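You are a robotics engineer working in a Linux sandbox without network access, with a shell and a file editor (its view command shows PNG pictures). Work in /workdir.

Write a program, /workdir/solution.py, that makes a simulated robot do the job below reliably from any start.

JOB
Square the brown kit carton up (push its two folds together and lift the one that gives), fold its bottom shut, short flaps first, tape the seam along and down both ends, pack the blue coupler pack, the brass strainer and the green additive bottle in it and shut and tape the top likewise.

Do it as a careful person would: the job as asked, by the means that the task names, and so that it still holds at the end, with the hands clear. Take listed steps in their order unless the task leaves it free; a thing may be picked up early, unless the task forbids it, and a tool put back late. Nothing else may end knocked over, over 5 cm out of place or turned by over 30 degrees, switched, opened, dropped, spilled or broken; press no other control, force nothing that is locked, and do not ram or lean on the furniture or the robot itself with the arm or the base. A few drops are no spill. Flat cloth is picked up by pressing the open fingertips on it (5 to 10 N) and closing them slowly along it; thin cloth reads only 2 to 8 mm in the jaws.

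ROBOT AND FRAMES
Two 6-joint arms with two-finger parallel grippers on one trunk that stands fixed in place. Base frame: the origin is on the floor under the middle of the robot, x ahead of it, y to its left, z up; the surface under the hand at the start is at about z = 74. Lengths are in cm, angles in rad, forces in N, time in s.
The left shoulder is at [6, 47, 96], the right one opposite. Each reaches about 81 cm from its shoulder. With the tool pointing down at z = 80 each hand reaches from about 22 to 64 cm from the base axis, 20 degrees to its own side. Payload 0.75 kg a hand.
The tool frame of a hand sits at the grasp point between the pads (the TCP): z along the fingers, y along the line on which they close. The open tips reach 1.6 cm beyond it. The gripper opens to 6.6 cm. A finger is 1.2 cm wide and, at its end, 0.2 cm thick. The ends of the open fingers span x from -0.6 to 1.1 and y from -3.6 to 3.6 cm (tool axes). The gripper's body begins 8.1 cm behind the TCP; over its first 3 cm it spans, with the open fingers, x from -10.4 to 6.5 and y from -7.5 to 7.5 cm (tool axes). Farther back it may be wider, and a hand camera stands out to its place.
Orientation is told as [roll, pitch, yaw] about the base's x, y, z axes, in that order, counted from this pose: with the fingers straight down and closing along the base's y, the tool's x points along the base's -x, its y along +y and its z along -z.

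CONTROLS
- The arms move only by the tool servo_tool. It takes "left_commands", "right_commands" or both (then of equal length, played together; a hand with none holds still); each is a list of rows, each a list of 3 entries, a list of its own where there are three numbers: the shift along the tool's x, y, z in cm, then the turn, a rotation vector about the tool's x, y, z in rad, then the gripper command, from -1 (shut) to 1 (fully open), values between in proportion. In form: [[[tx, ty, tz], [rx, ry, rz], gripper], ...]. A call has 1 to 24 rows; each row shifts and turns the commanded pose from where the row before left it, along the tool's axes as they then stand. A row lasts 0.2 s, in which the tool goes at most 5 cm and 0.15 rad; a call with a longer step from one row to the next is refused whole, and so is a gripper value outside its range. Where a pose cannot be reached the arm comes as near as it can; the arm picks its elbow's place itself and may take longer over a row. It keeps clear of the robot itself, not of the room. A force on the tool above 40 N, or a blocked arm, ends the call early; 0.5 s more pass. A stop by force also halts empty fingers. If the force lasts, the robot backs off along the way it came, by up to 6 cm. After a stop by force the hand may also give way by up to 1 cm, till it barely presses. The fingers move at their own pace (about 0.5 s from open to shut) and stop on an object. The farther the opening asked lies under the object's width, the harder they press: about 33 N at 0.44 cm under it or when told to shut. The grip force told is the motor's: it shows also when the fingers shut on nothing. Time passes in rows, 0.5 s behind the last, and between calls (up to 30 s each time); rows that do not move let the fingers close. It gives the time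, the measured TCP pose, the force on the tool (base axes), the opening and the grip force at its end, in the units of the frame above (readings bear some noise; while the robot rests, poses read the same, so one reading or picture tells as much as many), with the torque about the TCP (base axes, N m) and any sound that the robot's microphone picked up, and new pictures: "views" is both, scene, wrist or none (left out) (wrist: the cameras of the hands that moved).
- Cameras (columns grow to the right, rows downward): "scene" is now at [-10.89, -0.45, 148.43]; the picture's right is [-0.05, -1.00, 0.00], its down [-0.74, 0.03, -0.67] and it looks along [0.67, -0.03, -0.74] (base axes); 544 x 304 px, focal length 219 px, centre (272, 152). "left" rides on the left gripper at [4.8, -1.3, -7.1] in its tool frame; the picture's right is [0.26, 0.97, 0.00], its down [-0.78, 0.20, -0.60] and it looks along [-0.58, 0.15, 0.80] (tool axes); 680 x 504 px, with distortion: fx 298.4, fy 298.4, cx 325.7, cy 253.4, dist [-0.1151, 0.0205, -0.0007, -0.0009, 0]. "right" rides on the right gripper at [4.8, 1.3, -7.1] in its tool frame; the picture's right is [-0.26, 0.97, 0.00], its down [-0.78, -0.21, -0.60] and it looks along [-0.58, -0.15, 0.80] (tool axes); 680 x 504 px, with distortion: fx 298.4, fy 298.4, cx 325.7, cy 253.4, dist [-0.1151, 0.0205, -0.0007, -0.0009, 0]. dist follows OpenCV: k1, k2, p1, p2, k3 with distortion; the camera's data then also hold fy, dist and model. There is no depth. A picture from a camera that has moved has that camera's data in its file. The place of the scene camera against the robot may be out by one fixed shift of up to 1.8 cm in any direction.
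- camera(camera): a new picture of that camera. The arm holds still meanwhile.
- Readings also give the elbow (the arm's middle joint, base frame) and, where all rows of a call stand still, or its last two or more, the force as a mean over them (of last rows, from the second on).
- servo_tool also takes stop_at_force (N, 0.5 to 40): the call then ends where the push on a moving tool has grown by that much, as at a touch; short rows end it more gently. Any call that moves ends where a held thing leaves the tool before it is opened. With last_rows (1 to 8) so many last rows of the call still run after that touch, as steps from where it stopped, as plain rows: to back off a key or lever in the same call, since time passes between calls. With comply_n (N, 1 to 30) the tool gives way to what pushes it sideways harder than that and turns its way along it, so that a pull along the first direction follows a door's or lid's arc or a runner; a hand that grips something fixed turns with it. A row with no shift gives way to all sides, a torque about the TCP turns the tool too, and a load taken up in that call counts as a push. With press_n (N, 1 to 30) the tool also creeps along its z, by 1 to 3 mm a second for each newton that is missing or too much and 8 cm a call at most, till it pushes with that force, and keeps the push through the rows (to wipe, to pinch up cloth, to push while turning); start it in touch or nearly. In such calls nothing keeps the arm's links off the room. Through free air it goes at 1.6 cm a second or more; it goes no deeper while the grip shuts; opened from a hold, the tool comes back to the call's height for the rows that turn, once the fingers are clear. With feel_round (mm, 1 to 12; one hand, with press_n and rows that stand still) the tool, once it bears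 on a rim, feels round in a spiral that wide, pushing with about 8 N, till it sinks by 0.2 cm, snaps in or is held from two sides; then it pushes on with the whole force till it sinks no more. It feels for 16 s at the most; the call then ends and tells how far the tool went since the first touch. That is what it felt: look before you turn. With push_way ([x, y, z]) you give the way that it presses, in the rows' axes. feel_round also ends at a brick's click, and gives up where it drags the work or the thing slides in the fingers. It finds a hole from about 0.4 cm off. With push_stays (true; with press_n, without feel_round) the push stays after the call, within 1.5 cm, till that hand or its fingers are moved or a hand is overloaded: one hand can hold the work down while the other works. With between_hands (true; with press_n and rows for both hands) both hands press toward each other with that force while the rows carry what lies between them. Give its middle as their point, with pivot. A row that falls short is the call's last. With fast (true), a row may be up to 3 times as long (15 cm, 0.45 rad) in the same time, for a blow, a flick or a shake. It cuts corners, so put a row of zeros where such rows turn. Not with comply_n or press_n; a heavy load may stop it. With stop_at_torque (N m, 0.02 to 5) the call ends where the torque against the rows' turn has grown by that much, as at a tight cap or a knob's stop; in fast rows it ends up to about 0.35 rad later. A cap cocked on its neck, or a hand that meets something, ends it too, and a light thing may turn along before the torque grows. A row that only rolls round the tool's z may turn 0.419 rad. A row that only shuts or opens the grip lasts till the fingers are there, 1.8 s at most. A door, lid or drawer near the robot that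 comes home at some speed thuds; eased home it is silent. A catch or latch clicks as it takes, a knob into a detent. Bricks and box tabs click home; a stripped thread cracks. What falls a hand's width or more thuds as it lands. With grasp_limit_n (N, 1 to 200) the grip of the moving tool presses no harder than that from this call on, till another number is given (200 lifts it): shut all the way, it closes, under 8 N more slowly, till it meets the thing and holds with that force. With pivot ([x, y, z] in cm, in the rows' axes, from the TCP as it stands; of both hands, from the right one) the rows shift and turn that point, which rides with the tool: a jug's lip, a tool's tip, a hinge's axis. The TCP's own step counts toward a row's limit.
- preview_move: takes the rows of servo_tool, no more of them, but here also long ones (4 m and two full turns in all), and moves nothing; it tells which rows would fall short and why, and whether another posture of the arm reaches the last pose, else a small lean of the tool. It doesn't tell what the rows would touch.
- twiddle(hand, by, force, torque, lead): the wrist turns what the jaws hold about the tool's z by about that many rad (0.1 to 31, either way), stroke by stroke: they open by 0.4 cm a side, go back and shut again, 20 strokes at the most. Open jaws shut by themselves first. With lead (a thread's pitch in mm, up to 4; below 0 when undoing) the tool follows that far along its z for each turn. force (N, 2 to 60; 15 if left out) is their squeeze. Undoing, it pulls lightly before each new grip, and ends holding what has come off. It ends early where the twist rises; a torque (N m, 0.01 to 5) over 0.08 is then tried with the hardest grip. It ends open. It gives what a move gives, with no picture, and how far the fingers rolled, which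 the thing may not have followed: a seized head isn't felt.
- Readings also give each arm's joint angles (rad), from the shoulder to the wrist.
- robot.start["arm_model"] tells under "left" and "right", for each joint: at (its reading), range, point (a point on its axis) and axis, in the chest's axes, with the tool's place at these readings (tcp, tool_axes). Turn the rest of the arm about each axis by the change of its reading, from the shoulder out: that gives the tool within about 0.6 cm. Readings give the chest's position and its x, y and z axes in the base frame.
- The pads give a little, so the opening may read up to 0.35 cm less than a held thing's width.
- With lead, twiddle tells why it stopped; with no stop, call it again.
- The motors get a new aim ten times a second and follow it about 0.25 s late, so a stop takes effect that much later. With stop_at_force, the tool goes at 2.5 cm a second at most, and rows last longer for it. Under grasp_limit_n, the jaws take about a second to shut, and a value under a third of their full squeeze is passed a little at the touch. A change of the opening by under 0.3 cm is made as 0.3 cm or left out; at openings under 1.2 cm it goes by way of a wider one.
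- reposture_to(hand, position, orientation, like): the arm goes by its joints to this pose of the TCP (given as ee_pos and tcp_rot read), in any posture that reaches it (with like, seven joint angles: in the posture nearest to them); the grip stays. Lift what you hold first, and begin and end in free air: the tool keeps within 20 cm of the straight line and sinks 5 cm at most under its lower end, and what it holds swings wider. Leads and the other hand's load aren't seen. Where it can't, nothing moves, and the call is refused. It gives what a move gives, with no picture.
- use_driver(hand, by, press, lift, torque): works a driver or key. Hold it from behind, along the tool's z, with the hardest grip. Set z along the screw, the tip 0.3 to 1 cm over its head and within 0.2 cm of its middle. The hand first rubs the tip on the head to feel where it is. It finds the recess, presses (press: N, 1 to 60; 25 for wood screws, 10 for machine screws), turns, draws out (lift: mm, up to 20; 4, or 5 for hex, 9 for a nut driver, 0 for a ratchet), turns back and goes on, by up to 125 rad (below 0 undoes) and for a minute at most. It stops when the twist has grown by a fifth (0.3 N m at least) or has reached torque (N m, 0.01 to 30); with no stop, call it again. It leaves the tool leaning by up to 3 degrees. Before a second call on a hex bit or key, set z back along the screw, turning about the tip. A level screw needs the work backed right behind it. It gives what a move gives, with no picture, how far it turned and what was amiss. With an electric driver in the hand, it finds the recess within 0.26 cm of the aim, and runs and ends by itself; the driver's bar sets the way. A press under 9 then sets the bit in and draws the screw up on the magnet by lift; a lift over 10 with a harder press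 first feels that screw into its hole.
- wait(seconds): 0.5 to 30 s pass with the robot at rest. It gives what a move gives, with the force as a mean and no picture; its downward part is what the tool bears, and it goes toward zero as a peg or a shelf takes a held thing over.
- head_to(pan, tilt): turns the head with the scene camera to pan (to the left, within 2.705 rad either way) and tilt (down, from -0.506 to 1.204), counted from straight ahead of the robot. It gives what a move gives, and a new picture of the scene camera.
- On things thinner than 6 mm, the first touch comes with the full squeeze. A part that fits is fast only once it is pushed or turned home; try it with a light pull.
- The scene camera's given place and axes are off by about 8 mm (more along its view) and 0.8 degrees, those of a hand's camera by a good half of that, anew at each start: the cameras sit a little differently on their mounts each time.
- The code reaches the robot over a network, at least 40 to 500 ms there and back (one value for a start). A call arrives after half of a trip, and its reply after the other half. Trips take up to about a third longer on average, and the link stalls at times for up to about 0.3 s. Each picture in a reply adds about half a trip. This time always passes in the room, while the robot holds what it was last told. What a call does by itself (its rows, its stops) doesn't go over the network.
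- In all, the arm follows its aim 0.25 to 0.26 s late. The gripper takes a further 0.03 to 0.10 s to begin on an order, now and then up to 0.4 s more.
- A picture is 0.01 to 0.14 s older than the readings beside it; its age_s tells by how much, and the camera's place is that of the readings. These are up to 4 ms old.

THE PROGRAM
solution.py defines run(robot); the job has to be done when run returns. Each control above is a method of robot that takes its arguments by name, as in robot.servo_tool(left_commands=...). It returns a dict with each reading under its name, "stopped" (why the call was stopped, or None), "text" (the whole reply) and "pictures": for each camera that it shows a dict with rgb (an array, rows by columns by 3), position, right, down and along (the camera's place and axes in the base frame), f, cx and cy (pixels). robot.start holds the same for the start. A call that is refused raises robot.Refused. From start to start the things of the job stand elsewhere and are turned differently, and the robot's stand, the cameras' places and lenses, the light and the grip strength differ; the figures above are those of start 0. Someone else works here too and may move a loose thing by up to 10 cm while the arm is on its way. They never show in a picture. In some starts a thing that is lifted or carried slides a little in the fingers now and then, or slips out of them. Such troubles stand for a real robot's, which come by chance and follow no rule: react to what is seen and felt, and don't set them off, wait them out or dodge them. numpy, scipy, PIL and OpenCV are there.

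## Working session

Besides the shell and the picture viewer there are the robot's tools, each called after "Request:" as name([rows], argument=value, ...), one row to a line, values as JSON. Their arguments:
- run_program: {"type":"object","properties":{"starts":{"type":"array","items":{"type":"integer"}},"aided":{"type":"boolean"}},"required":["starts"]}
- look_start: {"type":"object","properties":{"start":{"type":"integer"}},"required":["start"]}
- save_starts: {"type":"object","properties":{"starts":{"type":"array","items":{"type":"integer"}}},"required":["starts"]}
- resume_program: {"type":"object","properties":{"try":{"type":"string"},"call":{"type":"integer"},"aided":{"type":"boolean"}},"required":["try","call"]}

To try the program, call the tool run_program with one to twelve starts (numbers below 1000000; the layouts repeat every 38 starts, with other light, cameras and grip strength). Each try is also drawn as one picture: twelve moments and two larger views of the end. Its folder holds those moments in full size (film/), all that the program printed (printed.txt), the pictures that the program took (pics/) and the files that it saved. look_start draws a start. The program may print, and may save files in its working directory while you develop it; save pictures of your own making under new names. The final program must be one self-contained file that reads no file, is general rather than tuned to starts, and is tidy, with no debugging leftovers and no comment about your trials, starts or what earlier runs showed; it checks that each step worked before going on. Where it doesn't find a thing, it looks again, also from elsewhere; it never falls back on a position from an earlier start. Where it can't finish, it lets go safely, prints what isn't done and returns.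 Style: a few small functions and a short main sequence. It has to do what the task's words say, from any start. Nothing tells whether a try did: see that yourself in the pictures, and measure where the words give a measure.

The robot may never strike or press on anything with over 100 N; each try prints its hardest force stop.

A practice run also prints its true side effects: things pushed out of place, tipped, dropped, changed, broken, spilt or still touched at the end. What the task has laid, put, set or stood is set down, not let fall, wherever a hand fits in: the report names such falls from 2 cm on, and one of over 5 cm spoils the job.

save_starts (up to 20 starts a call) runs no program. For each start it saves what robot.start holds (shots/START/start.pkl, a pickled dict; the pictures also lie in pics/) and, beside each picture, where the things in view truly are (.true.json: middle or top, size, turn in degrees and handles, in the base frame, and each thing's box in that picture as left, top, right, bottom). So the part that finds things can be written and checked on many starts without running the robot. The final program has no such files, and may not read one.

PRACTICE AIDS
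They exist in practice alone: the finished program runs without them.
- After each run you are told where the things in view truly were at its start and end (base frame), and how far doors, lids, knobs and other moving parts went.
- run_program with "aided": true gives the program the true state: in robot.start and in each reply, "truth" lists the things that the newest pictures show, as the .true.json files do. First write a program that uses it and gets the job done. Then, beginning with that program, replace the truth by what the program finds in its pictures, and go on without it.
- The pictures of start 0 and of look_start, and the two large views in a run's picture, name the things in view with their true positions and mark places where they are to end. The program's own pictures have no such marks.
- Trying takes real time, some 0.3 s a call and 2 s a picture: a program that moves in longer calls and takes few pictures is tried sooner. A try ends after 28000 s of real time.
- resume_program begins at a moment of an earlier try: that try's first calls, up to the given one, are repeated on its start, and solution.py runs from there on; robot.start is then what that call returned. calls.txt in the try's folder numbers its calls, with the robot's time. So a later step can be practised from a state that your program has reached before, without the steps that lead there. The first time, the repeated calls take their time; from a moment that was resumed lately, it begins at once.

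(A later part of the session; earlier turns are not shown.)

```bash
cd /workdir; cat mk; ls dev; wc -l dev/{kin,vis,mot,fit,cal,box,pick,job,tape,main,dbg}.py
```

```text
#!/usr/bin/env python3
import sys,glob,pickle,base64,py_compile,os
os.chdir('/workdir'); a=sys.argv[1:]; res='RESUME=None\n'
if a and a[0]=='-r':
    d=glob.glob('runs/%03d_*'%int(a[1]))[0]; n=int(a[2]); a=a[3:]
    e=[e for e in pickle.load(open(d+'/log.pkl','rb')) if e.get('n')==n][0]
    res='RESUME=%r\n'%base64.b64encode(pickle.dumps((n,e['rig']))); print('resume',d,n)
base=open('dev/BASE').read().split()
open('solution.py','w').write(''.join(open(f'dev/{f}.py').read() for f in base+a)+res+'LAST=%s\n'%os.environ.get('LAST',12)+open('dev/dbg.py').read())
py_compile.compile('solution.py',doraise=True)
if sys.argv[1:2]==['-r'] and os.environ.get('DRY'): sys.stdout.flush(); os.system('python3 dev/dry.py %s %s | tail -25'%tuple(sys.argv[2:4]))
BASE
box.py
cal.py
calls.py
dbg.py
dry.py
e1.py
e10.py
e11.py
e12.py
e13.py
e14.py
e15.py
e16.py
e17.py
e18.py
e19.py
e2.py
e20.py
e21.py
e22.py
e23.py
e24.py
e3.py
e4.py
e5.py
e6.py
e7.py
e8.py
e9.py
film.py
fit.py
g0.py
guncalls.py
job.py
kin.py
main.py
mont.py
mot.py
off.py
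pick.py
see.py
tape.py
vis.py
  106 dev/kin.py
  187 dev/vis.py
  223 dev/mot.py
   97 dev/fit.py
   85 dev/cal.py
   50 dev/box.py
  156 dev/pick.py
  248 dev/job.py
  116 dev/tape.py
    8 dev/main.py
   45 dev/dbg.py
 1321 total
```

```bash
cd /workdir; cat dev/kin.py dev/mot.py
```

```text
import itertools
from collections import namedtuple
from dataclasses import dataclass

import numpy as np
from numpy.linalg import inv
from scipy.ndimage import map_coordinates
import cv2
from scipy.spatial.transform import Rotation

TABLE = 74.0
SIDE = {'left': 1.0, 'right': -1.0}
X, Y, Z = np.eye(3)
QUARTER = np.pi / 2
DOWN = np.diag([-1.0, 1.0, -1.0])
UPPER, BEND, FORE, HAND = 30.585, 0.196, 30.0, 19.97
LOW = np.array([-3.05, -1.81, 0.035, -3.05, -1.83, -3.05])
HIGH = np.array([3.05, 1.22, 3.10, 3.05, 2.19, 3.05])


def turn(axis, angle):
    """Rotation matrix about a unit axis."""
    return cv2.Rodrigues(np.asarray(axis, float) * float(angle))[0]


def rotvec(R):
    return Rotation.from_matrix(R).as_rotvec()


def unit(v):
    return np.asarray(v, float) / np.linalg.norm(v)


def wrap(a, period=2 * np.pi):
    return (a + period / 2) % period - period / 2


def frame(p, R=np.eye(3)):
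    T = np.eye(4)
    T[:3, :3], T[:3, 3] = R, p
    return T


def chain(hand, q):
    """The joints' points and axes, and the tool frame, at the joint angles q."""
    s = -SIDE[hand]
    shoulder = np.array([6.0, -47.0 * s, 96.0])
    A = turn(Z, s * q[0])
    B = A @ turn(Y, q[1] + q[2])
    C = B @ turn(Z, s * q[3]) @ turn(Y, q[4])
    elbow = shoulder + A @ turn(Y, q[1] + BEND)[:, 2] * UPPER
    wrist = elbow + B[:, 2] * FORE
    return (np.array([shoulder, shoulder, elbow, wrist, wrist, wrist]),
            np.array([s * Z, A[:, 1], A[:, 1], s * B[:, 2], C[:, 1], s * C[:, 2]]),
            frame(wrist + C[:, 2] * HAND, C @ turn(Z, s * q[5])))


def forward(hand, q):
    return chain(hand, q)[2]


def torques(hand, q, loads):
    """Joint torques (N m) of forces (base axes) that act at points of the tool frame."""
    points, axes, T = chain(hand, q)
    return sum((np.cross(T[:3] @ np.r_[at, 1] - points, force) * axes).sum(1) for at, force in loads) / 100


def own_weight(hand, q):
    points, axes, _ = chain(hand, q)
    elbow, wrist = (points[2:4] - points[0]) @ np.cross(axes[1], Z)
    links = [0, 0.0916 * elbow + 0.0368 * wrist, 0.0368 * (wrist - elbow), 0, 0, 0]
    return torques(hand, q, [([-1.5, 0, -11], -7.84 * Z)]) + links


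def postures(hand, T):
    """The two elbow-up joint vectors that give the tool frame T; none if it is too far."""
    s = -SIDE[hand]
    w = T[:3, 3] - HAND * T[:3, 2] - [6.0, -47.0 * s, 96.0]
    d = np.linalg.norm(w)
    if not 12 < d < UPPER + FORE - 0.1:
        return []
    yaw = np.arctan2(w[1], w[0])
    upper = np.arccos(w[2] / d) - np.arccos((UPPER ** 2 + d * d - FORE ** 2) / (2 * UPPER * d))
    fore = np.arccos(w[2] / d) + np.arccos((FORE ** 2 + d * d - UPPER ** 2) / (2 * FORE * d))
    M = (turn(Z, yaw) @ turn(Y, fore)).T @ T[:3, :3]
    a, b = np.arctan2(M[1, 2], M[0, 2]), np.arccos(np.clip(M[2, 2], -1, 1))
    c = np.arctan2(M[2, 1], -M[2, 0])
    arm = [s * yaw, upper - BEND, fore - upper + BEND]
    return [np.array(arm + [s * a, b, s * c]),
            np.array(arm + [wrap(s * a + np.pi), -b, wrap(s * c + np.pi)])]


def inverse(hand, T, near):
    options = postures(hand, T)
    return min(options, key=lambda q: np.abs(q - near).sum()) if options else None


def tool(p, along, closing):
    """Tool frame at p with the fingers along one direction, closing nearest to another."""
    z = unit(along)
    y = unit(np.asarray(closing, float) - z * np.dot(closing, z))
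    return frame(p, np.column_stack([np.cross(y, z), y, z]))


def blend(A, B, t):
    return frame(A[:3, 3] + t * (B[:3, 3] - A[:3, 3]), A[:3, :3] @ turn(rotvec(A[:3, :3].T @ B[:3, :3]), t))


# ---------------------------------------------------------------- motion

FRICTION = np.array([0.003, 0.017, 0.009, 0.003, 0.0055, 0.004])
SAG = np.array([0, 0.0033, 0.0018, 0.013, 0.011, 0])
GIVE = np.array([0.007, 0.004, 0.004, 0.0113, 0.008, 0.09])
TIP = np.array([0.3, 0, 1.6])
HULL = np.array([[x, s * y, z] for s in (-1, 1) for x, y, z in (
    (0.3, 3.6, 1.6), (2.7, 5.7, -4), (-2.7, 5.7, -4), (1.6, 7.5, -8), (-1.6, 7.5, -8), (6.4, 2.2, -8),
    (-10.2, 2.2, -9.8), (-11.2, 2.2, -12), (3, 3, -21), (-3, 3, -21))])
REST = np.array([0.1, -0.25, 1.85, 0, 1.3, 0])


class Stuck(Exception):
    """A step of the job can't be done."""


class Rig:
    """The robot, with its calibration and with moves to true poses in the base frame."""

    def __init__(self, robot):
        self.robot, self.reply = robot, robot.start
        self.cal = {'scene': np.zeros(6), 'left': np.zeros(13), 'right': np.zeros(13)}
        self.aim = {h: self.read_pose(h) for h in SIDE}
        self.goal = {h: self.joints(h) for h in SIDE}
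        self.lead = {h: np.zeros(6) for h in SIDE}
        self.grip = {h: 1.0 for h in SIDE}
        self.push = {h: np.zeros(3) for h in SIDE}
        self.point = {h: TIP for h in SIDE}
        self.load = {h: [] for h in SIDE}
        self.hull = {h: HULL for h in SIDE}
        self.tall = self.carton = self.home = self.held = None
        self.kit = {}
        self.heard = ''

    def anchor(self, *hands):
        """Command the present poses outright, so that the commanded poses are known."""
        for hand in hands:
            self.relax(hand)
            q = self.goal[hand] - SAG * own_weight(hand, self.goal[hand])
            T = self.aim[hand] = forward(hand, q)
            try:
                self.reply = self.robot.reposture_to(hand=hand, position=T[:3, 3].tolist(), like=np.insert(q, 2, 0).tolist(),
                                                     orientation=Rotation.from_matrix(T[:3, :3] @ DOWN).as_euler('xyz').tolist())
            except self.robot.Refused:
                self.aim[hand] = self.read_pose(hand)

    def read_pose(self, hand):
        return frame(self.reply[hand + '_ee_pos'], Rotation.from_euler('xyz', self.reply[hand + '_tcp_rot']).as_matrix() @ DOWN)

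    def joints(self, hand):
        return np.delete(self.reply[hand + '_joint angles'], 2)

    def pose(self, hand):
        return true_pose(hand, self.joints(hand), self.cal[hand])

    def target(self, hand):
        return true_pose(hand, self.goal[hand], self.cal[hand])

    def views(self):
        return [View(n, p, self.joints(n) if n in SIDE else None).correct(self.cal) for n, p in self.reply['pictures'].items()]

    def look(self, name):
        picture = self.robot.camera(camera=name)['pictures'][name]
        return View(name, picture, self.joints(name) if name in SIDE else None).correct(self.cal)

    def solve(self, hand, T, near):
        q = inverse(hand, T, near)
        if q is None:
            raise Stuck('the %s hand cannot reach %s' % (hand, T[:3, 3].round(1)))
        return np.clip(q - joint_error(hand, q, self.cal[hand]), LOW, HIGH)

    def track(self, hand, q, stop):
        """Joint vectors on the way to a stop: straight to a frame, or by the joints to a joint vector."""
        if stop.ndim == 1:
            return np.linspace(q, stop, 13)
        start, path = true_pose(hand, q, self.cal[hand]), [q]
        for t in np.linspace(0, 1, 13)[1:]:
            path.append(self.solve(hand, blend(start, stop, t), path[-1]))

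    def plan(self, stops, speed):
        """One joint vector a row for each hand; the hands pass their stops together."""
        paths = {h: [self.goal[h]] for h in stops}
        for k in range(max(map(len, stops.values()))):
            for h, s in stops.items():
                paths[h].extend(self.track(h, paths[h][-1], s[min(k, len(s) - 1)])[1:])
        cost = 1e-6
        for h, path in paths.items():
            T = np.array([forward(h, q) for q in path])
            D = inv(T[:-1]) @ T[1:]
            cost = np.maximum.reduce([cost + np.zeros(len(D)), np.linalg.norm(D[:, :3, 3], axis=1) / (0.2 * speed),
                                      np.linalg.norm(rotvec(D[:, :3, :3]), axis=1) / min(0.11, 0.012 * speed),
                                      np.abs(np.diff(path, axis=0)).max(1) / 0.15])
        clock = np.r_[0, np.cumsum(cost)]
        ticks = np.linspace(0, clock[-1], int(np.ceil(clock[-1])) + 1)[1:]
        return {h: np.column_stack([np.interp(ticks, clock, j) for j in np.transpose(p)]) for h, p in paths.items()}

    def rows(self, hand, path, pushes):
        """Servo rows along a joint path, led by what friction, weight and the wanted push hold back."""
        rows = []
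        for q, self.push[hand] in zip(path, pushes):
            step = q - self.goal[hand]
            most = np.minimum(10 * np.abs(step), 1.3 * FRICTION)
            self.lead[hand] = self.lead[hand] + np.clip(np.sign(step) * FRICTION - self.lead[hand], -most, most)
            strain = GIVE * torques(hand, q, [(self.point[hand], self.push[hand])] + self.load[hand]) - SAG * own_weight(hand, q)
            D = inv(self.aim[hand]) @ forward(hand, np.clip(q + self.lead[hand] + strain, LOW, HIGH))
            shift, spin = D[:3, 3], rotvec(D[:3, :3])
            shift, spin = shift / max(1, np.linalg.norm(shift) / 4.95), spin / max(1, np.linalg.norm(spin) / 0.149)
            self.goal[hand], self.aim[hand] = q, self.aim[hand] @ nudge(np.r_[shift, spin])
            rows.append([shift.tolist(), spin.tolist(), float(self.grip[hand])])
        return rows

    def attempt(self, left=None, right=None, speed=18.0, views='none', rest=0, push=None, **options):
        """Move one or both hands through their stops. False if the robot stopped on the way."""
        stops = {h: s if isinstance(s, list) else [s] for h, s in (('left', left), ('right', right)) if s is not None}
        paths = {h: np.vstack([p] + [p[-1]] * rest) for h, p in self.plan(stops, speed).items()}
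        count = len(next(iter(paths.values())))
        share = np.minimum(np.arange(1, count + 1) / (count - rest), 1)[:, None]
        pushes = {h: self.push[h] * (1 - share) + (push or self.push).get(h, self.push[h]) * share for h in stops}
        self.heard = ''
        for k in range(0, count, 24):
            commands = {h + '_commands': self.rows(h, p[k:k + 24], pushes[h][k:k + 24]) for h, p in paths.items()}
            self.reply = self.robot.servo_tool(views=views if k + 24 >= count else 'none', **commands, **options)
            self.heard += self.reply.get('heard', '')
            if self.reply['stopped'] or any('out of reach' in key for key in self.reply):
                self.anchor(*SIDE)
                return False
        return True

    def move(self, **motion):
        if not self.attempt(**motion):
            raise Stuck('an arm was stopped on its way')

    def floor(self, points):
        """The height under which a travelling hand might meet something."""
        x = points[:, 0]
        height = np.maximum(np.where(x < 22, 13.0, 9.5), np.minimum(1.6 * (x - 58), 30) * (np.abs(points[:, 1] + 20) < 38))
        if self.tall is not None:
            height = np.maximum(height, 21.5 * (np.linalg.norm(points[:, :2] - self.tall, axis=1) < 20))
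        return TABLE + height

    def clear_path(self, hand, end):
        """Joint vectors to the end: over everything on the table, and off the other arm's side."""
        def hull(q):
            return carry(true_pose(hand, q, self.cal[hand]), self.hull[hand])
        path = np.linspace(self.goal[hand], end, 13)
        inmost = min(4, *((SIDE[hand] * hull(q)[:, 1]).min() - 1 for q in path[[0, -1]]))
        lift = np.zeros(len(path))
        for k, q in enumerate(path):
            while (SIDE[hand] * hull(q)[:, 1]).min() < inmost:
                q[0] -= 0.02
            while lift[k] < 1 and (lambda p: (p[:, 2] < self.floor(p)).any())(hull(q - lift[k] * np.eye(6)[1])):
                lift[k] += 0.02
        path[:, 1] -= np.minimum(np.maximum.accumulate(lift), np.maximum.accumulate(lift[::-1])[::-1])
        return [*path, end]

    def travel(self, speed=22.0, views='none', **ways):
        """Take hands through free air to joint vectors, or to the first frames of the ways that they are to follow."""
        ends = {h: self.posture(h, w) if isinstance(w, list) else w for h, w in ways.items()}
        self.move(speed=speed, views=views, rest=int(views != 'none'), **{h: self.clear_path(h, q) for h, q in ends.items()})
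        for h, q in ends.items():
            if np.abs(self.joints(h) - q).max() > 1.5:
                raise Stuck('the %s wrist took another posture' % h)

    def posture(self, hand, way):
        """The joint vector at the first frame from which the whole way is followed best."""
        def cost(q):
            path = [q]
            for T in way[1:]:
                path.extend(self.track(hand, path[-1], T))
            pinched = np.maximum(0.12 - np.minimum(path - LOW, HIGH - path), 0).max(0).sum()
            return 200 * pinched + np.abs(q - self.goal[hand]).sum() + np.abs(q[3:]).sum() / 2
        options = [self.solve(hand, way[0], q) for q in postures(hand, way[0]) or [self.goal[hand]]]
        return min(options, key=cost)

    def trim(self, *hands, within=0.15):
        """Work off what friction and load have left of the last move."""
        for _ in range(3):
            off = [h for h in hands if np.linalg.norm((self.pose(h) - self.target(h))[:3, 3]) > within]
            if not off:
                break
            for h in off:
                error = self.goal[h] - self.joints(h)
                pull = np.where(error * self.lead[h] < 0, np.sign(error) * FRICTION * 0.8, self.lead[h] + error)
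                self.lead[h] = np.where(np.abs(error) > 0.0015, pull, self.lead[h])
            self.move(rest=1, **{h: self.goal[h] for h in off})

    def relax(self, *hands):
        """Stop pressing: aim at where the hands are."""
        for h in hands:
            self.goal[h], self.lead[h], self.push[h] = self.joints(h), np.zeros(6), np.zeros(3)

    def jaws(self, force=200, **openings):
        """Set the openings in cm and wait for the fingers."""
        self.grip.update({h: w / 3.3 - 1 for h, w in openings.items()})
        return self.attempt(rest=3, grasp_limit_n=force, **{h: self.goal[h] for h in openings})

    def width(self, hand):
        return self.reply[hand + '_grip_width']


def tips(p, along, camera):
    """Tool frame with the fingertips at p, pointing along one direction, the camera toward another."""
    return tool(p, along, np.cross(along, camera)) @ frame(-TIP)


def eased(hand, T, reach=58.5):
    """The tool frame leant about its fingertips toward the shoulder till the arm reaches it."""
    shoulder, tip = np.array([6.0, 47.0 * SIDE[hand], 96.0]), carry(T, TIP)
    for _ in range(60):
        if np.linalg.norm(carry(T, -HAND * Z) - shoulder) < reach:
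            break
        T = frame(tip, turn(unit(np.cross(T[:3, 2], tip - shoulder)), 0.02)) @ frame(-tip) @ T
    return T


def gaze(hand, eye, target, roll):
    """Tool frame that puts the hand's camera at eye, with the target seen just clear of the fingers."""
    camera = np.array([4.8, -1.3 * SIDE[hand], -7.1])
    line = tool(camera, [-0.2, 0.05 * SIDE[hand], 1], Y)
    return tool(eye, np.subtract(target, eye), Y) @ frame(0, turn(Z, roll)) @ inv(line)
```

```bash
cd /workdir; cat dev/job.py
```

```text
# ---------------------------------------------------------------- the steps of the job

SEAM = (38.0, -5.0, -0.4)
PACKING = {PACK: (2.5, 1.65, 0.77), STRAINER: (0.6, -4.05, 0), BOTTLE: (-5.0, -0.1, QUARTER)}
HINGE = {upended: 18.35, upright: 10.9}


def see(rig, shape, rest=None, bend=0.15):
    """Measure the carton anew; gives its frame on the table."""
    rig.carton = locate(rig.look('scene'), shape, np.r_[rig.carton[:3], rig.carton[3:] if rest is None else rest], bend)
    rig.tall = None if shape is tube and rig.carton[3] < 0.3 else rig.carton[:2]
    return on_table(*rig.carton[:3])


def approach(rig, shape, ways):
    """Take both hands to where their ways round the carton begin, till it is still seen in its place."""
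    for _ in range(3):
        before = on_table(*rig.carton[:3])
        rig.travel(**{h: ways(h, before) for h in SIDE})
        U = see(rig, shape, bend=0.03)
        if np.abs(U - before).max() < 1.5:
            return U
    raise Stuck('the carton does not stay in its place')


def both(stops):
    return {h: stops(h) for h in SIDE}


def work_line(rig):
    """The y at which the flat carton leaves the right hand room beside the tape gun."""
    return max(0, rig.home[1, 3] + 46)


def make_room(rig):
    """Stand the three things in a row on the left, out of the arms' way."""
    for _ in range(7):
        rig.travel(left=REST, right=REST)
        if rig.home is None:
            rig.home = search(rig, GUN)
        view, row = rig.look('scene'), work_line(rig) + 36
        rig.kit = {t: seen.frame if seen else search(rig, t) for t in KIT for seen in [find_thing(view, t)]}
        waiting = [t for t in KIT if rig.kit[t][1, 3] < row - 3]
        if not waiting:
            return
        thing = max(waiting, key=lambda t: rig.kit[t][1, 3] - 0.3 * rig.kit[t][0, 3])
        taken = [T[0, 3] for t, T in rig.kit.items() if t not in waiting]
        spots = [(0.004 * abs(x - rig.kit[thing][0, 3]) + 0.3 * off ** 2, on_table(x, row, yaw + off + QUARTER * (thing is PACK)))
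                 for x in (35, 46, 57) if all(abs(x - other) > 5.5 for other in taken) for yaw in (0, np.pi) for off in (0, -0.7, 0.7)]
        transfer(rig, thing, spots, [])
    raise Stuck('the things do not stay out of the way')


def lay_ready(rig):
    """Slide the flat carton to where both hands reach its folds."""
    goal = np.array([41, work_line(rig), -QUARTER])
    for _ in range(5):
        rig.travel(left=REST, right=REST)
        sheet = find_thing(rig.look('scene'), SHEET, FLAT_YAWS)
        rig.carton = place_of(sheet.frame) if sheet else np.array([40, -12, -QUARTER])
        F = see(rig, tube, [FLAT], 0.005)
        if (np.abs(rig.carton[:3] - goal) < [2, 1.5, 0.08]).all():
            return
        press = tips([15, 0, 0.9], -Z, -Y)
        drag(rig, 'right', eased('right', F @ press), on_table(*goal) @ press)
    raise Stuck('the flat carton does not slide into place')


def prod(hand, F, u, z, lean):
    """A shut hand with its tips at a fold of the lying carton, leaning in by so many degrees."""
    return F @ tool([u, 0, z], [SIDE[hand] * np.tan(np.radians(lean)), 0, -1], -X) @ frame(-TIP)


def inward(U, force):
    return both(lambda h: SIDE[h] * force * U[:3, 0])


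def break_open(rig):
    """Push the flat carton's two folds together and lift the right one; gives the frame of the wall that lies."""
    def tip(hand):
        return carry(inv(F) @ rig.pose(hand), TIP)
    fold = {'left': -11.9, 'right': 27.3}
    F = approach(rig, tube, lambda h, F: [prod(h, F, fold[h], 8, 35), prod(h, F, fold[h], 0, 35)])
    rig.move(speed=10, **both(lambda h: [prod(h, F, fold[h], z, 35) for z in (4, 1.2)]))
    rig.move(speed=2, rest=1, **both(lambda h: prod(h, F, fold[h], -0.3, 35)))
    low, high = tip('left')[2] + 0.15, tip('right')[2] + 0.62
    rig.move(speed=2, right=prod('right', F, fold['right'], high, 35))
    rig.trim('right', within=0.1)
    u = tip('left')[0] + 0.2
    rig.move(speed=2, right=prod('right', F, u + 36.8, high, 35))
    stop, push = prod('left', F, u, low, 35), inward(F, 24)
    rig.move(speed=0.25, left=stop, right=prod('right', F, u + 36.8, high, 35), push={**push, 'left': push['left'] - 3 * Z})
    rig.move(speed=1, rest=1, left=stop, right=prod('right', F, u + 36.8, high + 1.1, 35))
    return F @ frame((u + 11.3) * X)


def raise_walls(rig, F, start):
    """Swing the end walls up from an angle in degrees, and on past square so that they spring back to it."""
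    def left(angle):
        z = np.interp(angle, [45, 70, 105], [0.45, 1.5, 4.2])
        u = np.interp(angle, [10, 50, 110], [-10.8, -11.4, -3.5]) + (z - 0.45) / np.tan(np.radians(angle))
        return prod('left', F, u, z, np.interp(angle, [10, 60, 105], [36, 38, 63]))

    def right(angle, radius=14.85, slid=None):
        u, z = radius * np.cos(np.radians(angle)), radius * np.sin(np.radians(angle))
        return prod('right', F, 11 + u + (slid or np.interp(angle, [50, 110], [0, 8])), 0.3 + z,
                    np.interp(angle, [10, 40, 90, 130], [36, 61, 45, 25]))
    for end, force in ((14, 20), (25, 12), (40, 6), (60, 3), (110, 0.5)):
        if end > start:
            angles, start = np.linspace(start, end, 6)[1:], end
            rig.move(speed=5, push=inward(F, force), left=[left(a) for a in angles], right=[right(a) for a in angles])
    rig.move(left=[prod('left', F, -16, 8, 63), prod('left', F, -22, 16, 45)], push=inward(F, 0))
    rig.move(speed=5, rest=3, push=inward(F, 0), right=[right(a) for a in (120, 130, 140, 149)])
    rig.move(speed=7, right=[right(a, 15.4, 8) for a in range(140, 69, -10)] + [right(60, 20, 8)])
    rig.move(right=prod('right', F, 31, 18, 45))
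    rig.carton = np.r_[place_of(F @ frame(8 * X)), QUARTER]


def square_up(rig):
    lay_ready(rig)
    rig.grip.update(left=-1, right=-1)
    raise_walls(rig, break_open(rig), 7)
    see(rig, tube, bend=0.3)
    if abs(rig.carton[3] - QUARTER) > 0.3:
        raise Stuck('the carton does not stay square')


def carry_between(rig, clasp, way, force, speed):
    """Press both hands on opposite walls, take the carton along a way of frames, and let go."""
    def push(T, force):
        return both(lambda h: force * clasp(h, T, 0)[:3, 2])
    rig.move(speed=9, **both(lambda h: [clasp(h, way[0], 3), clasp(h, way[0], 0)]))
    rig.move(speed=0.3, push=push(way[0], force), **both(lambda h: clasp(h, way[0], -0.1)))
    for T in way[1:]:
        rig.move(speed=speed, push=push(T, force), **both(lambda h: clasp(h, T, -0.1)))
    rig.move(speed=4, push=push(T, 0), **both(lambda h: clasp(h, T, 1.5)))
    rig.move(**both(lambda h: [frame(2 * Z) @ clasp(h, T, 4), frame((TABLE + 25 - T[2, 3]) * Z) @ clasp(h, T, 6)]))


def stand_up(rig):
    """Lift the squared carton by its end walls and stand it bottom up."""
    def clasp(hand, T, gap):
        return T @ tips([-SIDE[hand] * (11.36 + gap), -1.3, 0], SIDE[hand] * X, -Z)

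    def way():
        start = lying(*rig.carton)
        turning = [frame(np.r_[start[:2, 3], TABLE + z], start[:3, :3] @ turn(X, -QUARTER * share))
                   for share, z in ((0, 13), (0.1, 16.5), (0.3, 17.5), (0.5, 18), (0.75, 17.5), (1, 15))]
        end = on_table(*goal) @ frame(15 * Z, turn(X, np.pi))
        return [start] + turning + [blend(turning[-1], end, 0.5), end, frame(-1.8 * Z) @ end]
    goal = (40.5, -7, -1.08)
    rig.grip.update(left=1, right=1)
    approach(rig, tube, lambda h, _: [frame(6 * Z) @ clasp(h, way()[0], 5)] + [clasp(h, T, 0) for T in way()])
    carry_between(rig, clasp, way(), 9.5, 8)
    rig.carton = np.array(goal)
    see(rig, upended, np.zeros(4))


def fold_short(rig, shape):
    """Fold both short flaps in, pinch their creases so that they stay, and slide the carton to where it is taped."""
    def straddle(hand, U, x, z, lean=0.0):
        s = -SIDE[hand]
        return eased(hand, U @ tips([s * x, 0, HINGE[shape] + z], [-s * lean, 0, -1], -s * Y), 59.5)
    rig.grip.update(left=1, right=1)
    goal = on_table(*SEAM)
    U = approach(rig, shape, lambda h, U: [straddle(h, U, 18, 9, 0.2), straddle(h, U, 11, 0), straddle(h, goal, 11, 0)])
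    rig.move(speed=10, **both(lambda h: straddle(h, U, 17.5, 4.8, 0.2)))
    rig.move(speed=5, **both(lambda h: [straddle(h, U, 13, 4.6, 0.2), straddle(h, U, 10.6, 3, 0.15)]))
    rig.move(speed=5, rest=1, push=both(lambda h: -3 * Z), **both(lambda h: [straddle(h, U, 10.3, 0, 0.05), straddle(h, U, 11, -1.9)]))
    rig.jaws(left=0.9, right=0.9)
    if max(map(rig.width, SIDE)) > 1.6:
        raise Stuck('the short flaps do not fold in')
    rig.move(speed=8, rest=1, push=both(lambda h: 0 * Z),
             **both(lambda h: [straddle(h, blend(U, goal, t), 11, -1.2) for t in np.linspace(0, 1, 5)] + [straddle(h, goal, 11, -1.9)]))
    rig.jaws(left=6.6, right=6.6)
    rig.move(speed=10, **both(lambda h: [straddle(h, goal, 10.5, 2), straddle(h, goal, 11, 10)]))
    rig.carton[:3], rig.carton[3::2] = SEAM, QUARTER


def fold_long(rig, shape):
    """Fold both long flaps shut and leave the left hand holding them down."""
    def behind(hand, U, angle, out=0.0):
        s, a = SIDE[hand], np.radians(angle)
        lean = np.radians(np.interp(angle, [-55, 0, 90], [82, 55, 45 - 9 * s]))
        tip = [-3.5, s * (7.68 + out), HINGE[shape] + 0.35] + turn(X, s * a) @ [0, s * 0.5, 5.6 + 0.3 * s]
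        return U @ tips(tip, [0, -s * np.sin(lean), -np.cos(lean)], -Z)
    first = min(np.degrees(rig.carton[4::2].min()), 0) - 12
    rig.grip.update(left=1, right=1)
    U = approach(rig, shape, lambda h, U: [frame(4 * Z) @ behind(h, U, first, 4), behind(h, U, 90)])
    rig.move(speed=9, **both(lambda h: [behind(h, U, first, 3)] + [behind(h, U, a) for a in np.linspace(first, -3, 4)]))
    for angles in ((10, 20, 35), (50, 70, 80, 90)):
        push = both(lambda h: -4 * SIDE[h] * U[:3, :3] @ turn(X, SIDE[h] * np.radians(angles[-1]))[:, 1])
        rig.move(speed=4, push=push, **both(lambda h: [behind(h, U, a) for a in angles]))
    pivot = carry(U, [-0.2, 1.78, HINGE[shape] + 0.5])
    swing = [frame(pivot, turn(Z, yaw) @ turn(U[:3, 1], rock)) @ frame(-pivot) @ behind('left', U, 90)
             for yaw, rock in ((0, 0.15), (0.55, 0.15), (0.55, 0))]
    rig.move(speed=4, rest=1, left=swing)
    rig.move(left=swing[-1], push={'left': -13 * Z})
    rig.move(right=[frame(2 * Z) @ behind('right', U, 90), frame(8 * Z) @ behind('right', U, 90, 12)], push={'right': 0 * Z})
    see(rig, shape, np.full(4, QUARTER), 0.03)


def turn_over(rig):
    """Lift the carton by its long walls and stand it on its taped bottom."""
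    def clasp(hand, T, gap):
        return T @ tips([0, SIDE[hand] * (7.86 + gap), -1.6], -SIDE[hand] * Y, Z - X)

    def way(U):
        return [blend(U, on_table(*goal), share) @ frame(z * Z, turn(Y, np.pi * share)) for share, z in (
            (0, 13.15), (0, 15), (0.1, 17.5), (0.25, 19), (0.4, 19), (0.55, 16), (0.7, 14.5), (0.85, 12.5), (1, 8), (1, 5.8))]
    goal = (37.5, -2, -0.37)
    rig.grip.update(left=1, right=1)
    U = approach(rig, upended, lambda h, U: [frame(6 * Z) @ clasp(h, way(U)[0], 5)] + [clasp(h, T, 0) for T in way(U)])
    carry_between(rig, clasp, way(U), 10, 6)
    rig.carton = np.array(goal)
    see(rig, upright, np.zeros(4))


def spread_flaps(rig):
    """Bend the long top flaps outward so that a hand fits into the carton."""
    def over(hand, U, y, z, lean=33):
        s = SIDE[hand]
        return U @ tips([0, s * y, HINGE[upright] + 0.4 + z], [0, -s * np.tan(np.radians(lean)), -1], [0, s, -1])

    def on_flap(hand, U, angle):
        _, y, z = turn(X, -np.radians(angle)) @ [0, -0.6, 5]
        return over(hand, U, 7.68 + y, z, max(12 + angle / 2, 33))
    U = approach(rig, upright, lambda h, U: [over(h, U, 13, 12), over(h, U, 5.8, 9), on_flap(h, U, 100)])
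    rig.move(speed=8, **both(lambda h: [over(h, U, 5.8, 9), over(h, U, 5.8, 6), over(h, U, 8.5, 5)]))
    rig.move(speed=6, rest=1, **both(lambda h: [on_flap(h, U, a) for a in (50, 65, 85, 104)]))
    rig.move(speed=9, **both(lambda h: [on_flap(h, U, 75), on_flap(h, U, 45), over(h, U, 8, 7), over(h, U, 14, 14)]))
    see(rig, upright, [0, -0.85, 0, -0.85], 0.3)
    if rig.carton[4::2].max() > -0.6:
        raise Stuck('the top flaps do not stay spread')


def pack(rig):
    """Set the three things into the carton."""
    for thing, (x, y, yaw) in PACKING.items():
        rig.travel(left=REST, right=REST)
        U = see(rig, upright, bend=0.1)
        if np.abs(carry(inv(U), rig.kit[thing][:3, 3]) / [11, 7.5, 20]).max() > 1:
            walls = [(T @ frame(-2 * Y), half + [0.5, 2, 0]) for k, (T, half) in enumerate(zip(*upright(rig.carton))) if k % 3 != 1]
            spots = [(0.4 * abs(off) + 0.2 * np.hypot(dx, dy), U @ frame([x + dx, y + dy, 0.8], turn(Z, yaw + half + off)))
                     for half in (0, np.pi) for off in (0, -0.4, 0.4, QUARTER) for dx, dy in ((0, 0), (-1, 0), (1, 0), (0, -1), (0, 1))]
            transfer(rig, thing, spots, walls)
```

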